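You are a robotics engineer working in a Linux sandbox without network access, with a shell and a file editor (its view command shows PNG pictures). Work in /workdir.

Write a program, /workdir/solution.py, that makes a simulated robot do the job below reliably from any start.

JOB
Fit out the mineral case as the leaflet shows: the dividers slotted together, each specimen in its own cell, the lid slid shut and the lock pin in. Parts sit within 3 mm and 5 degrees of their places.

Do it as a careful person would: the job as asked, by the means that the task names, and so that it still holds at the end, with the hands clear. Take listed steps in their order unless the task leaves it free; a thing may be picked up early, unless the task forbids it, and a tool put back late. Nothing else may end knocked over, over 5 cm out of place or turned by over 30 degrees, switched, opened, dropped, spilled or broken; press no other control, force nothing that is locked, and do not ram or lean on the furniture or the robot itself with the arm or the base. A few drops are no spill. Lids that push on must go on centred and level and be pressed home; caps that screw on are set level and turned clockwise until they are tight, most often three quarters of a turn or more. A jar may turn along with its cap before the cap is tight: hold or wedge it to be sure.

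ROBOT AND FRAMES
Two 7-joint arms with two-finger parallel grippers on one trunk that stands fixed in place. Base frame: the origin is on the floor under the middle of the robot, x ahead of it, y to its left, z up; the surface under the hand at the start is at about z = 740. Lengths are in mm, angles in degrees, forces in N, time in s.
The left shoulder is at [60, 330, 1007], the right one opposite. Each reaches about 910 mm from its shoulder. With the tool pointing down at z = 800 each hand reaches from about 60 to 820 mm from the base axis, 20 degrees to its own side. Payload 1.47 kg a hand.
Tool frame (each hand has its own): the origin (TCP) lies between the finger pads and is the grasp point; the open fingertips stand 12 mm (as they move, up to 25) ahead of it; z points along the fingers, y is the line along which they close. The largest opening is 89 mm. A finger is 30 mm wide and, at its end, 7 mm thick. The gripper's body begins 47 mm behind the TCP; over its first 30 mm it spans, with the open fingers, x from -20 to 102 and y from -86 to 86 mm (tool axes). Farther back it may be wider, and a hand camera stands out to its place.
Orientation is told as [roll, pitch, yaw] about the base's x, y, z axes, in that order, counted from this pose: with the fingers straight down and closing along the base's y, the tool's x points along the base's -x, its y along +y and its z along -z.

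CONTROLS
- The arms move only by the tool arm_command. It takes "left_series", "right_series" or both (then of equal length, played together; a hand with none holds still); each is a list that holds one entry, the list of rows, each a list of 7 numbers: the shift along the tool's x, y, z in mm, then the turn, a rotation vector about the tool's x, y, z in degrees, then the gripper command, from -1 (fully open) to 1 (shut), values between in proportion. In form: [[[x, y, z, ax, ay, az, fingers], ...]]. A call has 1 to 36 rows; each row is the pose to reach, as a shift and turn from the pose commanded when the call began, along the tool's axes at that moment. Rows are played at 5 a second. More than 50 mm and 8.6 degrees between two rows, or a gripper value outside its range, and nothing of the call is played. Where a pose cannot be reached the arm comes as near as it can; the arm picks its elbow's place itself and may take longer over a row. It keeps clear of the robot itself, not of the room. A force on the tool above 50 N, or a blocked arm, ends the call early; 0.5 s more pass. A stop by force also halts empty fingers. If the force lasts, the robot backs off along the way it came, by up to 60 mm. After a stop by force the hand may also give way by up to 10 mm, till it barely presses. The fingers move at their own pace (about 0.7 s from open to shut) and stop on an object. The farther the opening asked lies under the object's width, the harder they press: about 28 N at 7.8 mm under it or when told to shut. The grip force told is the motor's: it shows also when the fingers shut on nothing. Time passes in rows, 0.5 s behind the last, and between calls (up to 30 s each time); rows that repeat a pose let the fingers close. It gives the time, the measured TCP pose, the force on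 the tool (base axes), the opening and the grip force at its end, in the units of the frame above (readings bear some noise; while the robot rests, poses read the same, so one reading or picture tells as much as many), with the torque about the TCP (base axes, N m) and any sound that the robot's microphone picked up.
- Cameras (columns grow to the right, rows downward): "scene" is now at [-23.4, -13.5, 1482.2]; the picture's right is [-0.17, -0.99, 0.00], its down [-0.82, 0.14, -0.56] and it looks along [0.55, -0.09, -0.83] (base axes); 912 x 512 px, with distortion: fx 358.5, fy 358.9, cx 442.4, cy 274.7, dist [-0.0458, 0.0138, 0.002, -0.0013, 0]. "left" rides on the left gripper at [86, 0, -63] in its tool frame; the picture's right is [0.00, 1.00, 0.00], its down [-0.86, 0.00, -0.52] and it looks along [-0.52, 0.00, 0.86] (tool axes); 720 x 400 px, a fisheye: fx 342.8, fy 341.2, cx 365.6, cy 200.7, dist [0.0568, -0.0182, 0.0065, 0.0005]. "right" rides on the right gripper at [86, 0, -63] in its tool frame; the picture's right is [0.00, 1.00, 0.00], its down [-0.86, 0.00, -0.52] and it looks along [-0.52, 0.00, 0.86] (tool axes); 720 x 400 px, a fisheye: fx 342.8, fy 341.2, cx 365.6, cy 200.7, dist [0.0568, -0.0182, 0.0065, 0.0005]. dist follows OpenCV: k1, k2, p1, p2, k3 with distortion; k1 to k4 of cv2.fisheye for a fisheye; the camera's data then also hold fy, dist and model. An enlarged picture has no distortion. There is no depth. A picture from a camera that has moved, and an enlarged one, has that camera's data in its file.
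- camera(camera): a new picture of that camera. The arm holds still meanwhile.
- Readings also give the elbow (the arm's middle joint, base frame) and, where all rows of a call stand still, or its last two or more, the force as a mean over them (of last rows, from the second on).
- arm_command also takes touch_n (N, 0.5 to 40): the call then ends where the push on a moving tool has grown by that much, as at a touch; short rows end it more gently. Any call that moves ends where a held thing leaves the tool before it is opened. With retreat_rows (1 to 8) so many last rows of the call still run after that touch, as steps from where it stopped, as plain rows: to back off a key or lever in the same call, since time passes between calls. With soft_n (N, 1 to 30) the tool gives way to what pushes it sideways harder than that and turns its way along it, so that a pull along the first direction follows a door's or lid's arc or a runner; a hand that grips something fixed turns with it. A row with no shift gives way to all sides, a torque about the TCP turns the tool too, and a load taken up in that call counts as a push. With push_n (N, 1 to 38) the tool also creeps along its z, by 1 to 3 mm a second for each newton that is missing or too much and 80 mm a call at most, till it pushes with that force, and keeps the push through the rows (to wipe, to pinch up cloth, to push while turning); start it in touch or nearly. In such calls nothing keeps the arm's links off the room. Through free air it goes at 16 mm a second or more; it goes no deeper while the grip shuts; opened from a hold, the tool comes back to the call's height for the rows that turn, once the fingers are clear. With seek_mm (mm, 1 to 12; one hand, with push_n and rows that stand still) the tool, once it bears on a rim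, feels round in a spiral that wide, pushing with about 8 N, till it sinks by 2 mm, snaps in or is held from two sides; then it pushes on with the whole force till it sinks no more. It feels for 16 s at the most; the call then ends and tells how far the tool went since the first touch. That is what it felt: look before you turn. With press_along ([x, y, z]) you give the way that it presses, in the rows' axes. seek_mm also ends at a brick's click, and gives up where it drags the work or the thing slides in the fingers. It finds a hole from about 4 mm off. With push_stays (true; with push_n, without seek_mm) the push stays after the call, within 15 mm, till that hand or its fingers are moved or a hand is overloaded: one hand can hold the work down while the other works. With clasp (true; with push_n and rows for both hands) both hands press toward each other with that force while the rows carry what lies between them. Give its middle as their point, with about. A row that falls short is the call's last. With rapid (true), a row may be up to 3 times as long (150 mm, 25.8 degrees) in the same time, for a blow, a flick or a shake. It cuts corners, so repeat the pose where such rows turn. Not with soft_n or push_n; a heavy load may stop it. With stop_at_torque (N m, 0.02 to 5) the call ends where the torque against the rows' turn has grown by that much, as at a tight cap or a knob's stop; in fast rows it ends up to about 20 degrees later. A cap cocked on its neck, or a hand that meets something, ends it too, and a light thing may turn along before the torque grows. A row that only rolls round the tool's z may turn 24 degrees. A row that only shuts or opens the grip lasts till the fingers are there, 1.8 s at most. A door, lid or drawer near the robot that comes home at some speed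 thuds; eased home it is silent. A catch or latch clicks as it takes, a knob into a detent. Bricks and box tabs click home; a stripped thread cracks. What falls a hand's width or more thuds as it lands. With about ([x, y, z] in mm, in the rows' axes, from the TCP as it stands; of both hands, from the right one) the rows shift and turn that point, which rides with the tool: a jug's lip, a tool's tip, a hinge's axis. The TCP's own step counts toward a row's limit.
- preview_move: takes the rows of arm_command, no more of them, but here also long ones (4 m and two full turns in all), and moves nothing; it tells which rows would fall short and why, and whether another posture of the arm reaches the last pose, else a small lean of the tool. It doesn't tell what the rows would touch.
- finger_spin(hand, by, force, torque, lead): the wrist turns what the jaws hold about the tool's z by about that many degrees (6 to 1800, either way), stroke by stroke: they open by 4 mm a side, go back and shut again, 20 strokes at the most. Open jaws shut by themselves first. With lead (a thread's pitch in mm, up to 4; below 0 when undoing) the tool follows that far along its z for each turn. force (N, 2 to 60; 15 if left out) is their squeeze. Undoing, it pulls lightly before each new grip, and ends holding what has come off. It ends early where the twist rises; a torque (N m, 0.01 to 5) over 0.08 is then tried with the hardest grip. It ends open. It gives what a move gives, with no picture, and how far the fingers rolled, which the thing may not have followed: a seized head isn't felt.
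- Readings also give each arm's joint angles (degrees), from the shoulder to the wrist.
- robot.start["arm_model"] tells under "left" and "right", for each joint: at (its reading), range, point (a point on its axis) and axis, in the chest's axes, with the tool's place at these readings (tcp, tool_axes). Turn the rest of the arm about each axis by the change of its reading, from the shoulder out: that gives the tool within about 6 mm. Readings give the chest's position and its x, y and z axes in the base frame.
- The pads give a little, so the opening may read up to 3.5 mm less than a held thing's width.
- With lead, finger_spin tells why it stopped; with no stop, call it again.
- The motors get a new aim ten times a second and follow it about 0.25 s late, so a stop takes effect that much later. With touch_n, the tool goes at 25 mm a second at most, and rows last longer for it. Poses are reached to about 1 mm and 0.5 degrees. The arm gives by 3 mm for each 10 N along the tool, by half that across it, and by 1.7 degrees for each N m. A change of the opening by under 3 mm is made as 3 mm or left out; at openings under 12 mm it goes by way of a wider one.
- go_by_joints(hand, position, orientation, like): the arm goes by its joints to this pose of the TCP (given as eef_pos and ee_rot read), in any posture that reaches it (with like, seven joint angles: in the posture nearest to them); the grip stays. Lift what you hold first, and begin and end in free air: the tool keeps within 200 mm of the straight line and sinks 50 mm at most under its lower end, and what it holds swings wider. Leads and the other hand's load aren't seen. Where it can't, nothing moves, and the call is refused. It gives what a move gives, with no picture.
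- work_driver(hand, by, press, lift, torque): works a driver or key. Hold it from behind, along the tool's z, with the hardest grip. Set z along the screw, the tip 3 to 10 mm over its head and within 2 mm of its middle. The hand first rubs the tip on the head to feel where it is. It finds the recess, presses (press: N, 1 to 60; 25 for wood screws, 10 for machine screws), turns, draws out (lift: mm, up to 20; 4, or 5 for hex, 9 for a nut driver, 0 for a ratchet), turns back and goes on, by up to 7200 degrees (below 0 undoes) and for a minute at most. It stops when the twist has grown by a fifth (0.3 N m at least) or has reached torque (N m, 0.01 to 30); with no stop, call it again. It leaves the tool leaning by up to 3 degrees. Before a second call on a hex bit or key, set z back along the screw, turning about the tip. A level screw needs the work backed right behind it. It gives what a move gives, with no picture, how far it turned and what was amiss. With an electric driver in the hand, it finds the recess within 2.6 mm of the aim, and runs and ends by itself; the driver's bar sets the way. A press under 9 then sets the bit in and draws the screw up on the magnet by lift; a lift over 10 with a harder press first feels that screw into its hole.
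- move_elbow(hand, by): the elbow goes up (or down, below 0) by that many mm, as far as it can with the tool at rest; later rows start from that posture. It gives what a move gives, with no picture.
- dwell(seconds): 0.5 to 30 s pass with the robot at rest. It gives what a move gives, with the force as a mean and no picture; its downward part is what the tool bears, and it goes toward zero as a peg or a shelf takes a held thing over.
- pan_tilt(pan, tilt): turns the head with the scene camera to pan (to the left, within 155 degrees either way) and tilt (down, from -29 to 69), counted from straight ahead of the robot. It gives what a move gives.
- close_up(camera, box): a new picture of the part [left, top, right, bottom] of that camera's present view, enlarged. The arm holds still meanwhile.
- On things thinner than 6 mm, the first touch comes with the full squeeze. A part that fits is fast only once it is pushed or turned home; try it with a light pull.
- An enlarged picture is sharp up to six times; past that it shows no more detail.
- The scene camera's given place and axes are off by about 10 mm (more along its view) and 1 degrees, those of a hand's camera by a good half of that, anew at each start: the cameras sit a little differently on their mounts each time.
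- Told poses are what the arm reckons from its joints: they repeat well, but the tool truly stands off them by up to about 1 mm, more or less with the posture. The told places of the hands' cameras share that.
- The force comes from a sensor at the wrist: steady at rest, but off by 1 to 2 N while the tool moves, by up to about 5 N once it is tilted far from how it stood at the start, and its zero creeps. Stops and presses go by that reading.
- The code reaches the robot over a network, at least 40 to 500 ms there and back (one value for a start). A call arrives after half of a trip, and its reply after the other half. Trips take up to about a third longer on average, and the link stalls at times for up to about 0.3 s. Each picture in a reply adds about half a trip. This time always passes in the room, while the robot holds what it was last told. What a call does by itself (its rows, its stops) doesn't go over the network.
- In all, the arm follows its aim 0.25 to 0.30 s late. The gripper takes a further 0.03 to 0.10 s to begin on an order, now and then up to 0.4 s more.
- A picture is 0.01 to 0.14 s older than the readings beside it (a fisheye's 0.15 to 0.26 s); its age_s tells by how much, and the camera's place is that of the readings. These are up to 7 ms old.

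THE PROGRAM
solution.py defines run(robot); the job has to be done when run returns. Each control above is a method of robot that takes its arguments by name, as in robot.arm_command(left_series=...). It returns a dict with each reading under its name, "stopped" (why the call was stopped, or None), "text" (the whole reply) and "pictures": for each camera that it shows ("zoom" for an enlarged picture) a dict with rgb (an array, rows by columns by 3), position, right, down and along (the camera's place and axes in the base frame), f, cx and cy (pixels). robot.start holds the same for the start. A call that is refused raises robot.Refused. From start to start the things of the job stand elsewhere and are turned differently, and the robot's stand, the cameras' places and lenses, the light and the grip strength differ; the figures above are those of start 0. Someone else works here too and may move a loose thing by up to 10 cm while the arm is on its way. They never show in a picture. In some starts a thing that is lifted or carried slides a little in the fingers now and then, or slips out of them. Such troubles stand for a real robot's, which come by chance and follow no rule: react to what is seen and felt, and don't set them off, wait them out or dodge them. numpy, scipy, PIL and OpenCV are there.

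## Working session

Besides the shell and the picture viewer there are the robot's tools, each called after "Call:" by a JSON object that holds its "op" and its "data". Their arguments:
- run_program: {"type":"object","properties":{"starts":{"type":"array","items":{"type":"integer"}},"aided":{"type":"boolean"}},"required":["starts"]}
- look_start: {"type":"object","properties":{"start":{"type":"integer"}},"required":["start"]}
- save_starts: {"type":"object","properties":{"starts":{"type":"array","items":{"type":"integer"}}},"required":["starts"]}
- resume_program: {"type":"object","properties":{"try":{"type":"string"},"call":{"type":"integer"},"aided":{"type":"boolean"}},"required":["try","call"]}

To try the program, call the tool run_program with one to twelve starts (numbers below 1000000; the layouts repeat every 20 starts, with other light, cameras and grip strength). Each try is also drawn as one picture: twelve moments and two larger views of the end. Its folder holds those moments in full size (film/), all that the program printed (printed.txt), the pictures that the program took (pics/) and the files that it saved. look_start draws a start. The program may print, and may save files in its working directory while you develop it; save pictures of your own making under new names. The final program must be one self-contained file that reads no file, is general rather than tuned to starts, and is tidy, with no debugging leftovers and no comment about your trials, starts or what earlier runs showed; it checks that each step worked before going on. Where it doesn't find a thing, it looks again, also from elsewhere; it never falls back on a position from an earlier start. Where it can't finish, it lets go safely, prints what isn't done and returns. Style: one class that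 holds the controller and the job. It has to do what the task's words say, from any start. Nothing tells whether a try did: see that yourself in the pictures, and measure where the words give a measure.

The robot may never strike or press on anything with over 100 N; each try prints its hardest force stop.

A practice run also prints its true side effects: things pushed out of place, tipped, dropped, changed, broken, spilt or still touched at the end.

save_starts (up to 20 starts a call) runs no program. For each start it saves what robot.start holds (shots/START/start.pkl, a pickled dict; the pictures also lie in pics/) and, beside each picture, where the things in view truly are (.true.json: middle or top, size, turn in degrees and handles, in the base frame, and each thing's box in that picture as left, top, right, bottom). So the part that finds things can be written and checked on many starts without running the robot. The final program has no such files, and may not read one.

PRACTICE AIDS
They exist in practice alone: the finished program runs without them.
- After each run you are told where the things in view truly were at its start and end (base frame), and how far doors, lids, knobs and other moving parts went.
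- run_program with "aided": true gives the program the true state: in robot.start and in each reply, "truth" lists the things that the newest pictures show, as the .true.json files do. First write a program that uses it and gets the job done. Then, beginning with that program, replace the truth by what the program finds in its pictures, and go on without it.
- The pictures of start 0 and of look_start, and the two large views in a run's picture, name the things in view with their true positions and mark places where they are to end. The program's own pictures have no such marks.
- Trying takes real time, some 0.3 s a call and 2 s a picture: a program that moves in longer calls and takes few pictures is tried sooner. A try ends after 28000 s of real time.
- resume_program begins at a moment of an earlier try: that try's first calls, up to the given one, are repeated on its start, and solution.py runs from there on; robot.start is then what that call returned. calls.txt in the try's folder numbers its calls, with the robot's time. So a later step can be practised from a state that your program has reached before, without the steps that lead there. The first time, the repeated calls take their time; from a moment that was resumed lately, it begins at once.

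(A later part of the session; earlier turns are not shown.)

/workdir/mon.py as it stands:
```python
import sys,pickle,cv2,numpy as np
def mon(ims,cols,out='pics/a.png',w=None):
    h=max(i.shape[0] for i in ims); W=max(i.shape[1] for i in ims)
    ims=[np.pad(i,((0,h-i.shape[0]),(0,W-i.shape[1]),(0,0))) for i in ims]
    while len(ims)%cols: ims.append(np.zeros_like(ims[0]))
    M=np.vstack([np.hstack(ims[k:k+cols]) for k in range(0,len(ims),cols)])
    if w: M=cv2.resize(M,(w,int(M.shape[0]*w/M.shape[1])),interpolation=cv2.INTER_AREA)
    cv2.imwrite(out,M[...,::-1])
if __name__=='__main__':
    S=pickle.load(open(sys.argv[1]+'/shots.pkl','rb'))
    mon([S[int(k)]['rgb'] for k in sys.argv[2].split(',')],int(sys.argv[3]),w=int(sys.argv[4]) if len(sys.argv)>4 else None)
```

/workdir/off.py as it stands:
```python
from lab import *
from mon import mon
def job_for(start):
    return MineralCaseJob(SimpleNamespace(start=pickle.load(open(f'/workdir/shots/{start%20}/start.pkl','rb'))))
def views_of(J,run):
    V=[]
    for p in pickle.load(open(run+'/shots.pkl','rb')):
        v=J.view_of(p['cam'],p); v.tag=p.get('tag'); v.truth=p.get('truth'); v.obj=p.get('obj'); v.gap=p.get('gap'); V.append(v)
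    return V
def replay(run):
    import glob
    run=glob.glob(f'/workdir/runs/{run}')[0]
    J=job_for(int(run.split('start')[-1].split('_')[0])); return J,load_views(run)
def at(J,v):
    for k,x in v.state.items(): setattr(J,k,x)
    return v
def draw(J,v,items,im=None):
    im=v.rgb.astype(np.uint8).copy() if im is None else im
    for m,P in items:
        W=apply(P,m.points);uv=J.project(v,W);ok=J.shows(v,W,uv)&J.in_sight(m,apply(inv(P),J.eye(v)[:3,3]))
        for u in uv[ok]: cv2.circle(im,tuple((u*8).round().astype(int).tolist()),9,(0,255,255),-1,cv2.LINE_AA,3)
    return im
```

```bash
cd /workdir && W=170 ./lg 041_start65 "slide_lid" 200 | grep -v "close_up scene" | awk '/held lid/{c++} c>=1' | head -32; echo; W=170 ./lg 041_start63 "slide_lid" 200 | grep -B8 -A3 "missed"
```

```text
   held lid [-0.9 -0.8 -4.9  4.  -0.   0.1]
#473 t823.1  right=6 touch_n=4.0 -> [388.8, -318.4, 827.8] [-1.4, 3.6, -19.0] F[-0.2, -0.7, -1.5]  gap 15.9  
   feel <genexpr> left 0.0
#474 t824.7  right=5 touch_n=4.0 -> [391.3, -311.8, 827.8] [-1.3, 3.6, -19.0] F[-0.1, -0.2, -1.5]  gap 15.9 STOP r5 dF as much as was asked; the commanded pose now lies o
   feel <genexpr> left 5.1
#475 t826.1  right=4 -> [373.6, -314.1, 818.1] [0.1, 4.6, -23.7] F[0.2, -0.1, -1.6]  gap 15.9  
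#476 t831.7  right=24 -> [579.7, -368.7, 814.6] [0.0, -0.4, -173.6] F[0.2, -0.2, -1.4]  gap 15.9  
#477 t834.4  right=10 touch_n=4.0 -> [579.1, -368.5, 777.9] [0.1, -0.3, -173.9] F[0.3, -0.3, -0.3]  gap 15.9  
   feel set_down left 0.0
#478 t835.5  right=4 touch_n=3.0 -> [578.9, -369.0, 776.8] [0.0, -0.3, -174.1] F[0.3, -0.5, -0.4]  gap 15.9 STOP r3 dF as much as was asked; the commanded pose now lies o
   feel set_down left 7.7
#479 t837.2  right=3 -> [579.0, -369.0, 776.8] [0.0, -0.3, -174.1] F[0.2, -0.3, 0.1]  gap 35.7  
#480 t839.1  right=6 -> [579.2, -368.7, 837.2] [0.0, -0.2, -174.1] F[-0.1, -0.2, -0.2]  gap 35.7  
#481 t841.2  right=7 -> [400.7, -331.5, 1000.7] [-0.1, 0.4, -179.7] F[0.3, -0.3, -0.6]  gap 35.7  
#482 t843.8 go_by_joints hand=right position=[250.0, -560.0, 1050.0] -> [251.1, -560.1, 1049.9] [-0.1, 0.0, -179.7] F[-0.1, -0.2, -0.1]  gap 35.7  
   find survey (519.4 23.6 740.0 | yaw -113.39 tilt 0.0) moved [-0.6  0.   0.   0.   0.   0.5] score 0.90/1678
#489 camera scene
   SURVEY (519.1 23.0 740.0 | yaw -113.89 tilt 0.0) {'lid': [[592.0, -482.0]], 'pin': [[303.0, -570.0]]}
#490 camera scene
#491 t851.9 go_by_joints hand=right position=[400.0, -330.0, 1000.0] -> [400.1, -330.2, 999.9] [-0.1, 0.0, 179.8] F[0.3, -0.2, -0.4]  gap 35.7  
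#492 t854.3  right=5 -> [580.8, -367.6, 922.2] [-0.1, 0.2, -173.8] F[-0.3, -0.3, -0.4]  gap 35.7  
#494 close_up right
   find inspect (591.8 -482.6 740.3 | yaw 95.87 tilt 0.0) moved [-0.   0.7  0.3  0.   0.  -0.1] score 0.86/351
#495 t858.8  right=9 -> [518.9, 20.6, 948.1] [0.1, -0.1, -142.6] F[-0.1, -0.2, -0.1]  gap 35.7  
#497 camera right
   find locate_case (520.0 23.6 740.0 | yaw -113.56 tilt 0.0) moved [-0.9  0.6  0.   0.   0.   0.3] score 0.78/485
#498 t863.7  right=9 -> [580.9, -366.9, 920.6] [-0.2, 0.1, -174.0] F[-0.3, -0.3, -0.4]  gap 35.7  
#500 close_up right
   find inspect (591.6 -482.7 740.4 | yaw 95.88 tilt 0.0) moved [-0.1  0.2  0.   0.   0.   0. ] score 0.88/351
#501 t873.6  right=36 touch_n=5.0 -> [579.3, -370.9, 779.7] [-0.2, 0.1, -174.1] F[-0.1, -0.3, 0.0]  gap 35.7  
#502 t874.6  right=2 touch_n=5.0 -> [579.3, -370.8, 771.3] [-0.2, 0.0, -174.1] F[-0.3, -0.5, 0.1]  gap 35.7  
   feel grasp left 0.0

   find locate_case (435.3 -239.0 740.0 | yaw -85.83 tilt 0.0) moved [-0.8 -0.9  0.   0.   0.   0.1] score 0.80/584
#379 t668.8  right=10 -> [563.6, -649.3, 921.8] [0.1, 0.2, 179.6] F[0.4, -0.7, 0.6]  gap 36.4  
#381 close_up right
   find inspect (564.8 -532.5 739.7 | yaw -90.37 tilt 0.0) moved [-0.2  0.3 -0.1  0.   0.  -0. ] score 0.89/351
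#382 t678.1  right=36 touch_n=5.0 -> [563.4, -647.9, 778.4] [0.1, 0.2, 179.6] F[0.3, -0.7, 0.8]  gap 36.4  
#383 t679.2  right=2 touch_n=5.0 -> [563.8, -648.0, 771.0] [0.1, 0.2, 179.6] F[0.2, -0.5, 0.7]  gap 36.4  
   feel grasp left 0.0
#384 t680.8  right=3 -> [564.0, -647.8, 770.7] [0.1, 0.1, 179.6] F[0.2, -0.6, 0.6]  gap 0.0  
   TROUBLE the fingers missed it
#385 t682.3  right=3 -> [564.0, -647.8, 770.7] [0.1, 0.1, 179.6] F[0.2, -0.7, 0.4]  gap 8.0  
#386 t683.9  right=5 -> [563.9, -647.9, 831.1] [0.1, 0.2, 179.6] F[0.0, -0.7, 0.4]  gap 8.0  
#387 t686.7  right=10 -> [399.4, -330.8, 1000.3] [-0.1, 0.1, -179.8] F[0.1, -0.9, 0.3]  gap 8.0  
```

```bash
cd /workdir && W=170 ./lg 041_start63 "slide_lid" 200 | grep "SURVEY\|inspect"; grep -n "#474 " runs/041_start65/log.txt | cut -c1-600; W=170 ./lg 041_start65 "slide_lid" 200 | grep -B9 "held lid" | head -12; cat v.py; cat src/30_camera.py
```

```text
   find inspect (564.5 -532.7 739.8 | yaw -90.36 tilt 0.0) moved [ 0.2 -0.5 -0.2  0.   0.  -0.4] score 0.89/351
   find inspect (564.8 -532.5 739.7 | yaw -90.37 tilt 0.0) moved [-0.2  0.3 -0.1  0.   0.  -0. ] score 0.89/351
   SURVEY (435.3 -239.0 740.0 | yaw -85.83 tilt 0.0) {'pin': [[390.0, -678.0]], 'lid': [[520.0, -575.0]]}
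   find inspect (518.9 -576.0 739.6 | yaw -90.84 tilt 0.0) moved [ 1.  -1.1 -0.4  0.   0.  -0.8] score 0.86/351
   find inspect (518.9 -576.1 739.7 | yaw -90.88 tilt 0.0) moved [ 0.1 -0.   0.1  0.   0.  -0. ] score 0.89/351
   SURVEY (435.8 -240.2 740.0 | yaw -85.88 tilt 0.0) {'pin': [[390.0, -678.0]], 'lid': []}
   find inspect (388.1 -677.2 747.0 | yaw 0.54 tilt 0.0) moved [-1.9  0.3  0.   0.   0.   0.5] score 0.92/124
   find inspect (479.1 -646.1 747.0 | yaw -126.86 tilt 0.0) moved [ 1.4 -0.   0.   0.   0.   0. ] score 0.91/124
594:#474 t824.7  right=5 touch_n=4.0 -> [391.3, -311.8, 827.8] [-1.3, 3.6, -19.0] F[-0.1, -0.2, -1.5]  gap 15.9 q[56, -16, -55, 152, -19, 43, -144] STOP stopped in row 5 (right hand): the force on the tool changed by as much as was asked; the commanded pose now lies on the row's line, as far along as the tool got 
#464 t807.1  right=36 touch_n=5.0 -> [578.6, -371.0, 780.3] [0.0, -0.2, -174.2] F[0.1, 0.0, -0.2]  gap 35.7  
#465 t808.1  right=2 touch_n=5.0 -> [578.7, -371.4, 772.4] [0.1, -0.2, -174.1] F[0.2, -0.4, 0.0]  gap 35.7  
   feel grasp left 0.0
#466 t809.5  right=3 -> [578.7, -371.4, 772.4] [0.0, -0.1, -174.1] F[-0.7, -0.4, 1.6]  gap 15.9  
#467 t811.0  right=4 -> [579.1, -371.2, 797.2] [-0.1, -0.1, -174.1] F[0.3, -0.4, -1.5]  gap 15.9  
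#468 t813.2  right=8 -> [419.4, -331.1, 845.9] [-0.2, 0.2, -169.8] F[-0.1, 0.0, -1.5]  gap 15.9  
#469 t817.6  right=19 -> [419.5, -331.5, 846.0] [0.0, -0.3, -21.4] F[0.1, -0.6, -1.5]  gap 15.9  
#470 t818.8  right=3 -> [384.5, -317.8, 844.0] [-1.5, 0.0, -19.1] F[-0.2, -0.4, -1.4]  gap 15.9  
#472 camera right
   held lid [-0.9 -0.8 -4.9  4.  -0.   0.1]
--
#501 t873.6  right=36 touch_n=5.0 -> [579.3, -370.9, 779.7] [-0.2, 0.1, -174.1] F[-0.1, -0.3, 0.0]  gap 35.7  
import sys
from off import *
J,V=replay(sys.argv[1]); ns=[int(a) for a in sys.argv[2:]]
if not ns: print([(n,v.by) for n,v in V.items()])
else: mon([V[n].rgb.astype(np.uint8) for n in ns],2 if len(ns)<7 else 3,w=1400)
    # ---------------------------------------------------------------- cameras

    def view_of(self, camera, picture):
        axes = np.array([picture["right"], picture["down"], picture["along"]], float).T
        told = shift(*picture["position"])
        told[:3, :3] = Rotation.from_matrix(axes).as_matrix()
        rgb = np.asarray(picture["rgb"], np.float32)
        view = SimpleNamespace(
            camera=camera, told=told, rgb=rgb, tone=cv2.GaussianBlur(np.sqrt(rgb + 4.0), (0, 0), 0.9),
            focal=np.array([picture["f"], picture.get("fy", picture["f"])]),
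            centre=np.array([picture["cx"], picture["cy"]]),
            model=picture.get("model"), dist=picture.get("dist"), tool=None, screens=[])
        if camera != "scene":
            view.tool = told @ inv(CAMERA_MOUNT)
            view.screens = [(view.tool, self.finger_boxes(self.gap(camera)))]
        return view

    def look(self, camera, points=None, margin=12.0):
        """A new picture; with points, a close-up that holds them. A hand first comes to rest."""
        if camera != "scene":
            self.rest()
        if points is None:
            picture = self.robot.camera(camera=camera)["pictures"][camera]
        else:
            whole = self.view_of(camera, self.lens[camera])
            if camera != "scene":
                whole.told = self.aim[camera] @ CAMERA_MOUNT
            pixels = self.project(whole, points)
            size = np.array(whole.rgb.shape[1::-1], float) - 1.0
            low = np.clip(pixels.min(0) - margin, 0.0, size - 60.0)
            high = np.clip(pixels.max(0) + margin, low + 60.0, size)
            picture = self.robot.close_up(camera=camera, box=[*map(float, low), *map(float, high)])
            picture = picture["pictures"]["zoom"]
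        view = self.view_of(camera, picture)
        if camera != "scene" and norm(self.force(camera)) < 4.0:
            self.aim[camera] = view.tool
        return view

    def eye(self, view, correction=None):
        correction = self.correction[view.camera] if correction is None else correction
        return view.told @ nudge(correction)

    def project(self, view, points, correction=None):
        correction = self.correction[view.camera] if correction is None else correction
        x, y, z = np.moveaxis(apply(inv(self.eye(view, correction)), points), -1, 0)
        if view.model == "fisheye":
            radius = np.hypot(x, y) + 1e-9
            angle = np.arctan2(radius, z)
            scale = angle * np.polyval([*view.dist[::-1], 1.0], angle ** 2) / radius
            x, y = x * scale, y * scale
        else:
            z = np.maximum(z, 1e-3)
            x, y = x / z, y / z
            if view.model:
                k1, k2, p1, p2, k3 = view.dist
                r2 = x * x + y * y
                scale = np.polyval([k3, k2, k1, 1.0], r2)
                x, y = (x * scale + 2 * p1 * x * y + p2 * (r2 + 2 * x * x),
                        y * scale + 2 * p2 * x * y + p1 * (r2 + 2 * y * y))
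        return np.stack([x, y], -1) * view.focal * (1.0 + correction[6] / 100.0) + view.centre

    def sample(self, view, points, image=None):
        """The picture's values at a 2-d array of points, and which of them it shows."""
        pixels = self.project(view, points).astype(np.float32)
        image = view.rgb if image is None else image
        values = cv2.remap(image, pixels[..., 0], pixels[..., 1], cv2.INTER_LINEAR,
                           borderMode=cv2.BORDER_REPLICATE)
        return values, self.shows(view, points, pixels)

    def shows(self, view, points, pixels, border=3.0):
        """Which points lie in the picture and not behind its screens, each a pose with boxes."""
        size = np.array(view.rgb.shape[1::-1])
        shown = ((pixels > border) & (pixels < size - 1 - border)).all(-1)
        for pose, boxes in view.screens:
            shown[shown] = ~self.hidden(apply(inv(pose), points[shown]), apply(inv(pose), self.eye(view)[:3, 3]),
                                        boxes, -1.0)
        return shown

    def finger_boxes(self, gap):
        tip, half = self.fingertip(gap), gap / 2.0
        boxes = [(-20, 20, -55, 55, -120, -47)]
        for side in (-1, 1):
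            boxes += [(-15, 15, side * half, side * (half + 12), tip - 42, tip),
                      (-15, 15, side * (half + 3), side * (half + 50), -60, tip - 42)]
        return boxes

    @staticmethod
    def hidden(points, eye, boxes, shrink=0.5):
        """Which points have one of the boxes between them and the eye."""
        blocked = np.zeros(len(points), bool)
        start, rate = np.ascontiguousarray(points.T), np.ascontiguousarray(1.0 / (eye - points + 1e-9).T)
        for box in np.sort(np.array(boxes, float).reshape(-1, 3, 2)):
            first, second = (box[:, :1] + shrink - start) * rate, (box[:, 1:] - shrink - start) * rate
            enter, leave = np.minimum(first, second).max(0), np.maximum(first, second).min(0)
            blocked |= (leave > np.maximum(enter, 0.0)) & (enter < 1.0)
        return blocked

    @staticmethod
    def lattice(pose, xs, ys, z=0.0):
        x, y = np.meshgrid(xs, ys)
        return apply(pose, np.stack([x, y, np.full_like(x, z, float)], -1))
```

```bash
cd /workdir && W=170 ./lg 041_start65 "slide_lid" 200 | grep -A14 "#50[67] " | head -22; python3 v.py 041_start65 | tr ')' '\n' | grep enter_lid; cat u1.py off.py
```

```text
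#506 t884.4  right=19 -> [419.4, -332.3, 845.0] [-0.1, -0.1, -20.9] F[0.1, -0.2, -1.4]  gap 15.9  
#507 t885.7  right=3 -> [387.9, -319.3, 843.3] [-1.4, 0.2, -18.6] F[0.4, -0.6, -1.3]  gap 15.9  
#509 camera right
   held lid [-0.8 -0.3 -0.3 -0.  -0.   0. ]
#510 t889.8  right=7 touch_n=4.0 -> [388.0, -316.9, 824.0] [-1.6, 0.2, -18.6] F[0.2, -0.3, -1.2]  gap 15.9  
   feel <genexpr> left 0.0
#511 t891.4  right=5 touch_n=4.0 -> [393.9, -305.2, 823.7] [-1.6, 0.1, -18.5] F[-0.2, -0.7, -1.2]  gap 15.9  
   feel <genexpr> left 0.0
#512 t892.6  right=3 touch_n=4.0 -> [399.9, -308.6, 824.0] [-1.6, 0.2, -18.3] F[-0.7, -0.2, -1.2]  gap 15.9  
   feel <genexpr> left 0.0
#513 t894.9  right=8 touch_n=4.0 -> [384.8, -289.5, 823.6] [-1.5, -0.1, -23.4] F[0.3, -0.7, -1.6]  gap 15.9  
   feel <genexpr> left 0.0
#514 t896.2  right=3 touch_n=4.0 -> [384.2, -289.5, 816.4] [-1.3, -0.1, -23.5] F[0.0, -0.7, 0.1]  gap 15.9  
   feel <genexpr> left 0.0
#515 t897.8  right=5 touch_n=4.0 -> [389.5, -276.9, 815.0] [-1.2, 0.1, -23.5] F[-0.5, -0.8, -1.1]  gap 15.9  
   feel <genexpr> left 0.0
, (472, 'enter_lid'
, (509, 'enter_lid'
from lab import *
import pickle
def job(v):
    st=pickle.load(open('shots/5/start.pkl','rb')); j=MineralCaseJob(SimpleNamespace(start=st)); vars(j).update(copy.deepcopy(v.state)); return j
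def solid(v): v.rgb; v.screens; return v
if __name__=='__main__':
    V=load_views('runs/034_start39'); vs=[solid(V[n]) for n in range(83,89)]; j=job(vs[0])
    for p,y in (((380,-130),60),((340,-200),40)):
        t=time.time(); f=j.leaning_lid(vs,flat(*p,TABLE,y),220.0); print(ps(f.pose),f.score,f.seen,time.time()-t)
    V=load_views('runs/035_start40')
    for n in V:
        v=V[n]
        if v.by=='inspect' and 195<n<300:
            j=job(v); pose=flat(*(v.tool@shift(0,0,96))[:2,3],TABLE,0); f=j.find(j.models['pin on its head'],[v],pose,35.0,(0,),1.0,spread=(10,10,0,0,0,0)); print(n,ps(f.pose),'%.2f'%f.score,f.seen)
from lab import *
from mon import mon
def job_for(start):
    return MineralCaseJob(SimpleNamespace(start=pickle.load(open(f'/workdir/shots/{start%20}/start.pkl','rb'))))
def views_of(J,run):
    V=[]
    for p in pickle.load(open(run+'/shots.pkl','rb')):
        v=J.view_of(p['cam'],p); v.tag=p.get('tag'); v.truth=p.get('truth'); v.obj=p.get('obj'); v.gap=p.get('gap'); V.append(v)
    return V
def replay(run):
    import glob
    run=glob.glob(f'/workdir/runs/{run}')[0]
    J=job_for(int(run.split('start')[-1].split('_')[0])); return J,load_views(run)
def at(J,v):
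    for k,x in v.state.items(): setattr(J,k,x)
    return v
def draw(J,v,items,im=None):
    im=v.rgb.astype(np.uint8).copy() if im is None else im
    for m,P in items:
        W=apply(P,m.points);uv=J.project(v,W);ok=J.shows(v,W,uv)&J.in_sight(m,apply(inv(P),J.eye(v)[:3,3]))
        for u in uv[ok]: cv2.circle(im,tuple((u*8).round().astype(int).tolist()),9,(0,255,255),-1,cv2.LINE_AA,3)
    return im
```

```bash
cd /workdir && python3 v.py 041_start65 472 509; cat src/40_models.py
```

```text
    # ---------------------------------------------------------------- edge models of the parts

    @staticmethod
    def edge_model(edges, boxes, shade=None, symmetry=720.0):
        """Samples edges (start, end, spacing, and perhaps the side from which alone it counts).
        With a shade, the part is taken to be the brighter side in it, which lies to the
        left of each edge as seen from above. The symmetry is the turn about x after which it looks the same."""
        points, along, facing, index = [], [], [], []
        for number, (start, end, spacing, *side) in enumerate(edges):
            start, way = np.array(start, float), np.subtract(end, start)
            count = max(1, round(norm(way) / spacing))
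            points.append(start + np.outer((np.arange(count) + 0.5) / count, way))
            along += [way / norm(way)] * count
            facing += [side[0] if side else np.zeros(3)] * count
            index += [number] * count
        return SimpleNamespace(points=np.vstack(points), along=np.array(along), facing=np.array(facing),
                               index=np.array(index), boxes=boxes, shade=shade, symmetry=symmetry)

    @staticmethod
    def outline(edges, bottom):
        """Turns top edges into the silhouette of a slab: where its side shows, the bottom edge counts."""
        both = []
        for start, end, spacing in edges:
            outward = np.cross(np.subtract(end, start), (0, 0, 1))
            both += [(start, end, spacing, -outward), ((*start[:2], bottom), (*end[:2], bottom), spacing, outward)]
        return both

    @staticmethod
    def rectangle(x0, x1, y0, y1, z, spacing, inset=0.0):
        return [((x0 + inset, y0, z), (x1 - inset, y0, z), spacing),
                ((x1, y0 + inset, z), (x1, y1 - inset, z), spacing),
                ((x1 - inset, y1, z), (x0 + inset, y1, z), spacing),
                ((x0, y1 - inset, z), (x0, y0 + inset, z), spacing)]

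    def case_model(self, fine=False):
        """The case with what has been put into it so far; the fine one also has what shows only from near."""
        top = FLOOR + DIVIDER_HEIGHT
        edges = [((-122.5, -89, RIM), (-122.5, 89, RIM), 5), ((-113.5, -80, RIM), (-113.5, 80, RIM), 5)]
        boxes = [(-122.5, -113.5, -92, 92, 0, RIM), (106.5, 122.5, -92, 92, 0, LEDGE)]
        for side in (-1, 1):
            edges += [((-120, side * 92, RIM), (120, side * 92, RIM), 5),
                      ((-111, side * 83, RIM), (102, side * 83, RIM), 5)]
            boxes += [(-122.5, 122.5, side * 83, side * 92, 0, LEDGE), (-122.5, 122.5, side * 87, side * 92, 0, RIM),
                      (-122.5, 105, side * 83, side * 92, 46, RIM)]
        for kind, seat in (DIVIDER_SEATS[k] for k in self.seated):
            half = DIVIDER_LENGTH[kind] / 2.0
            edges += [(apply(seat, (x - 20, y, DIVIDER_HEIGHT)), apply(seat, (x + 20, y, DIVIDER_HEIGHT)), 8)
                      for x in np.arange(28.0 - half, half, PITCH) for y in (-2, 2)]
            boxes.append(apply(seat, [(-half, -2, 0), (half, 2, DIVIDER_HEIGHT)]).T.ravel())
        if fine:
            edges += [((-117.5, -85, RIM), (-117.5, 85, RIM), 5)]
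            edges += [((-115, y, RIM), (102, y, RIM), 5) for y in (-87, 87)]
            for number, (kind, seat) in enumerate(DIVIDER_SEATS):
                edges += [(apply(seat, (x, y, 1)), apply(seat, (x, y, 14)), 1.0)
                          for x in np.array([-1, 1]) * (DIVIDER_LENGTH[kind] / 2.0 - 3.0) for y in (-2.35, 2.35)
                          if number not in self.seated]
        if self.lid_on:
            return self.edge_model(edges, boxes + [(106.5, 122.5, -86, 86, LEDGE, LEDGE + HANDLE_TOP)])
        edges += [((x, -80, LEDGE), (x, 80, LEDGE), 4) for x in (106.5, 122.5)]
        edges += self.rectangle(HOLE_X - 2.8, HOLE_X + 2.8, -2.8, 2.8, LEDGE, 1.2, 1.0)
        for name, cell in CELLS.items():
            x, y = cell[:2, 3]
            if name in self.filled:
                boxes += [(x - 25, x + 25, y - 25, y + 25, 0, FLOOR + BASE_TOP), (x - 14, x + 14, y - 12, y + 16, 0, 35)]
            for turn in (0, 90, 180, 270):
                side = flat(x, y, 0.0, turn)
                beyond = apply(side, (PITCH, 0, 0))
                if abs(beyond[0] - GRID_X) > 100 or abs(beyond[1]) > 80:
                    edges += [(apply(side, (out, -19, z)), apply(side, (out, 19, z)), 5)
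                              for out, z in ((25, FLOOR), (29, top))]
                    boxes.append(apply(side, [(25, -25, 0), (29, 25, top - 4)]).T.ravel())
        return self.edge_model(edges, boxes)

    def lid_model(self, loose):
        """The lid; in the grooves its outer edges are covered."""
        edges = [((-99.7, -67, 4), (-99.7, 67, 4), 5)] + [((-117, -80, 3), (-117, 80, 3), 5)] * loose
        edges += self.rectangle(106.5, 122.5, -86, 86, HANDLE_TOP, 3, 2)
        edges += self.rectangle(HOLE_X - 2.6, HOLE_X + 2.6, -2.6, 2.6, HANDLE_TOP, 0.4, 2.0)
        edges += [((-98, y, 4), (104, y, 4), 5) for y in [-69.3, 69.3] + [-86, 86] * loose]
        return self.edge_model(edges, [(106.5, 122.5, -86, 86, 0, HANDLE_TOP)])

    def divider_model(self, kind):
        half, top = DIVIDER_LENGTH[kind] / 2.0, DIVIDER_HEIGHT
        stops = [-half, -58, -50, -4, 4, 50, 58, half] if kind == "long" else [-half, half]
        edges = []
        for start, end in zip(stops[::2], stops[1::2]):
            edges += [((start + 1, -2, top), (end - 1, -2, top), 3), ((end - 1, 2, top), (start + 1, 2, top), 3)]
            for x, side in ((start, -1), (end, 1)):
                edges.append(((x, -0.8 * side, top), (x, 0.8 * side, top), 0.2 if abs(x) == half else 0.5))
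        return self.edge_model(edges, [(-half, half, -2, 2, 0, top)], shade=SHADES["wood on red"])

    def bar_model(self, kind):
        """A divider as a plain flat bar about its middle, for one that may lie on any side."""
        half = np.array([DIVIDER_LENGTH[kind], DIVIDER_HEIGHT, 4.0]) / 2.0
        edges = [(half * np.roll((-1, a, b), axis), half * np.roll((1, a, b), axis), spacing)
                 for axis, spacing in enumerate((5.0, 1.5, 1.5)) for a in (-1, 1) for b in (-1, 1)]
        return self.edge_model(edges, [np.c_[-half, half].ravel()])

    def plate_model(self):
        """A specimen's base about its middle, for one that may lie on any side."""
        edges = self.outline(self.rectangle(-23.5, 23.5, -23.5, 23.5, 2.0, 1.8, 1.0), -2.0)
        return self.edge_model(edges, [], SHADES["white"], symmetry=180.0)

    def specimen_model(self, with_label):
        edges = self.outline(self.rectangle(-23.5, 23.5, -23.5, 23.5, BASE_TOP, 1.2, 1.0), 2.0)
        if with_label:
            label = self.rectangle(-18.0, 18.0, -22.1, -15.9, BASE_TOP + 0.5, 0.0, 0.7)
            edges += [(start, end, spacing) for (start, end, _), spacing in zip(label, (2.0, 0.3, 2.0, 0.3))]
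        return self.edge_model(edges, [(-12, 12, -12, 12, BASE_TOP, 26)], shade=SHADES["white"])

    def pin_model(self):
        profile = [(-14.8, 0.0), (-14.0, 3.5), (-12.0, 7.0), (-0.5, 7.0), (0.5, 2.25), (23.5, 2.25), (27.5, 1.0), (27.6, 0.0)]
        edges = []
        for (x0, r0), (x1, r1), spacing in zip(profile, profile[1:], (2, 2, 0.7, 2, 0.8, 0.5, 0.4)):
            edges += [((x0, -r0, 0), (x1, -r1, 0), spacing), ((x1, r1, 0), (x0, r0, 0), spacing)]
        return self.edge_model(edges, [], shade=SHADES["brass"], symmetry=1.0)

    def collar_model(self):
        """The underside of the pin's head, as it shows when the pin stands on its head."""
        ring = [apply(rot("z", turn), (7.0, 0.0, PIN_HEAD)) for turn in range(0, 361, 20)]
        return self.edge_model([(start, end, 0.5) for start, end in zip(ring, ring[1:])], [], SHADES["brass"])
```

View /workdir/pics/a.png

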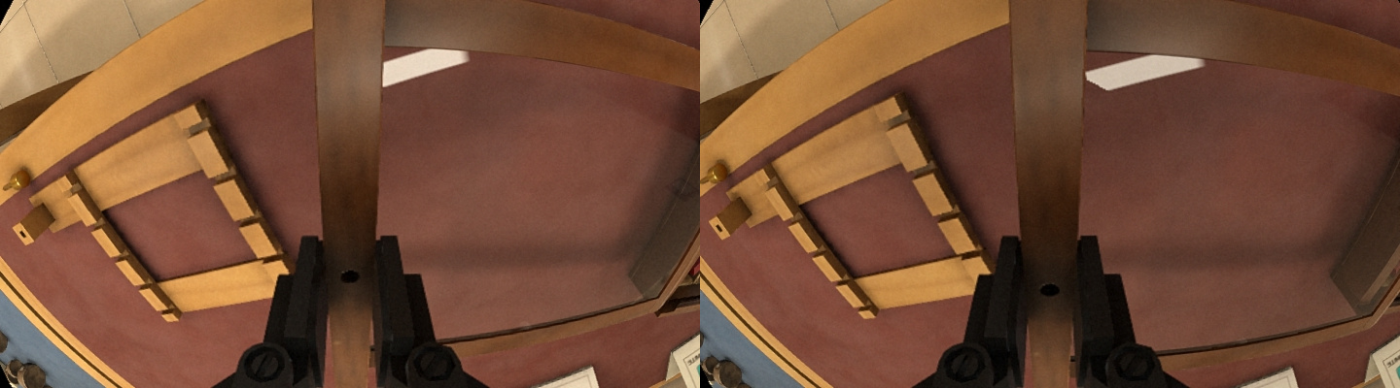

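```bash
cd /workdir && cat mon.py; ls runs/041_start60/pics | tail -5; cat > ends.py <<'EOF'
import sys,glob,cv2,numpy as np
from mon import mon
ims=[]
for d in sorted(sum((glob.glob(f'runs/{a}*') for a in sys.argv[1:]),[])):
    fs=sorted([f for f in glob.glob(d+'/pics/*.png') if f.endswith(('_left.png','_right.png'))],key=lambda f:int(f.split('/')[-1].split('_')[0]))
    im=cv2.imread(fs[-1])[...,::-1].copy(); cv2.putText(im,d.split('/')[-1],(10,390),0,0.8,(255,255,0),2); ims.append(im); print(fs[-1])
mon(ims,3,w=2000)
EOF
python3 ends.py 041
```

```text
import sys,pickle,cv2,numpy as np
def mon(ims,cols,out='pics/a.png',w=None):
    h=max(i.shape[0] for i in ims); W=max(i.shape[1] for i in ims)
    ims=[np.pad(i,((0,h-i.shape[0]),(0,W-i.shape[1]),(0,0))) for i in ims]
    while len(ims)%cols: ims.append(np.zeros_like(ims[0]))
    M=np.vstack([np.hstack(ims[k:k+cols]) for k in range(0,len(ims),cols)])
    if w: M=cv2.resize(M,(w,int(M.shape[0]*w/M.shape[1])),interpolation=cv2.INTER_AREA)
    cv2.imwrite(out,M[...,::-1])
if __name__=='__main__':
    S=pickle.load(open(sys.argv[1]+'/shots.pkl','rb'))
    mon([S[int(k)]['rgb'] for k in sys.argv[2].split(',')],int(sys.argv[3]),w=int(sys.argv[4]) if len(sys.argv)>4 else None)
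626_zoom.png
636_right.json
636_right.png
639_zoom.json
639_zoom.png
runs/041_start60/pics/636_right.png
runs/041_start61/pics/650_left.png
runs/041_start62/pics/618_right.png
runs/041_start63/pics/526_right.png
runs/041_start64/pics/631_right.png
runs/041_start65/pics/645_left.png
runs/041_start66/pics/531_right.png
runs/041_start67/pics/703_right.png
runs/041_start68/pics/517_right.png
runs/041_start69/pics/541_right.png
```

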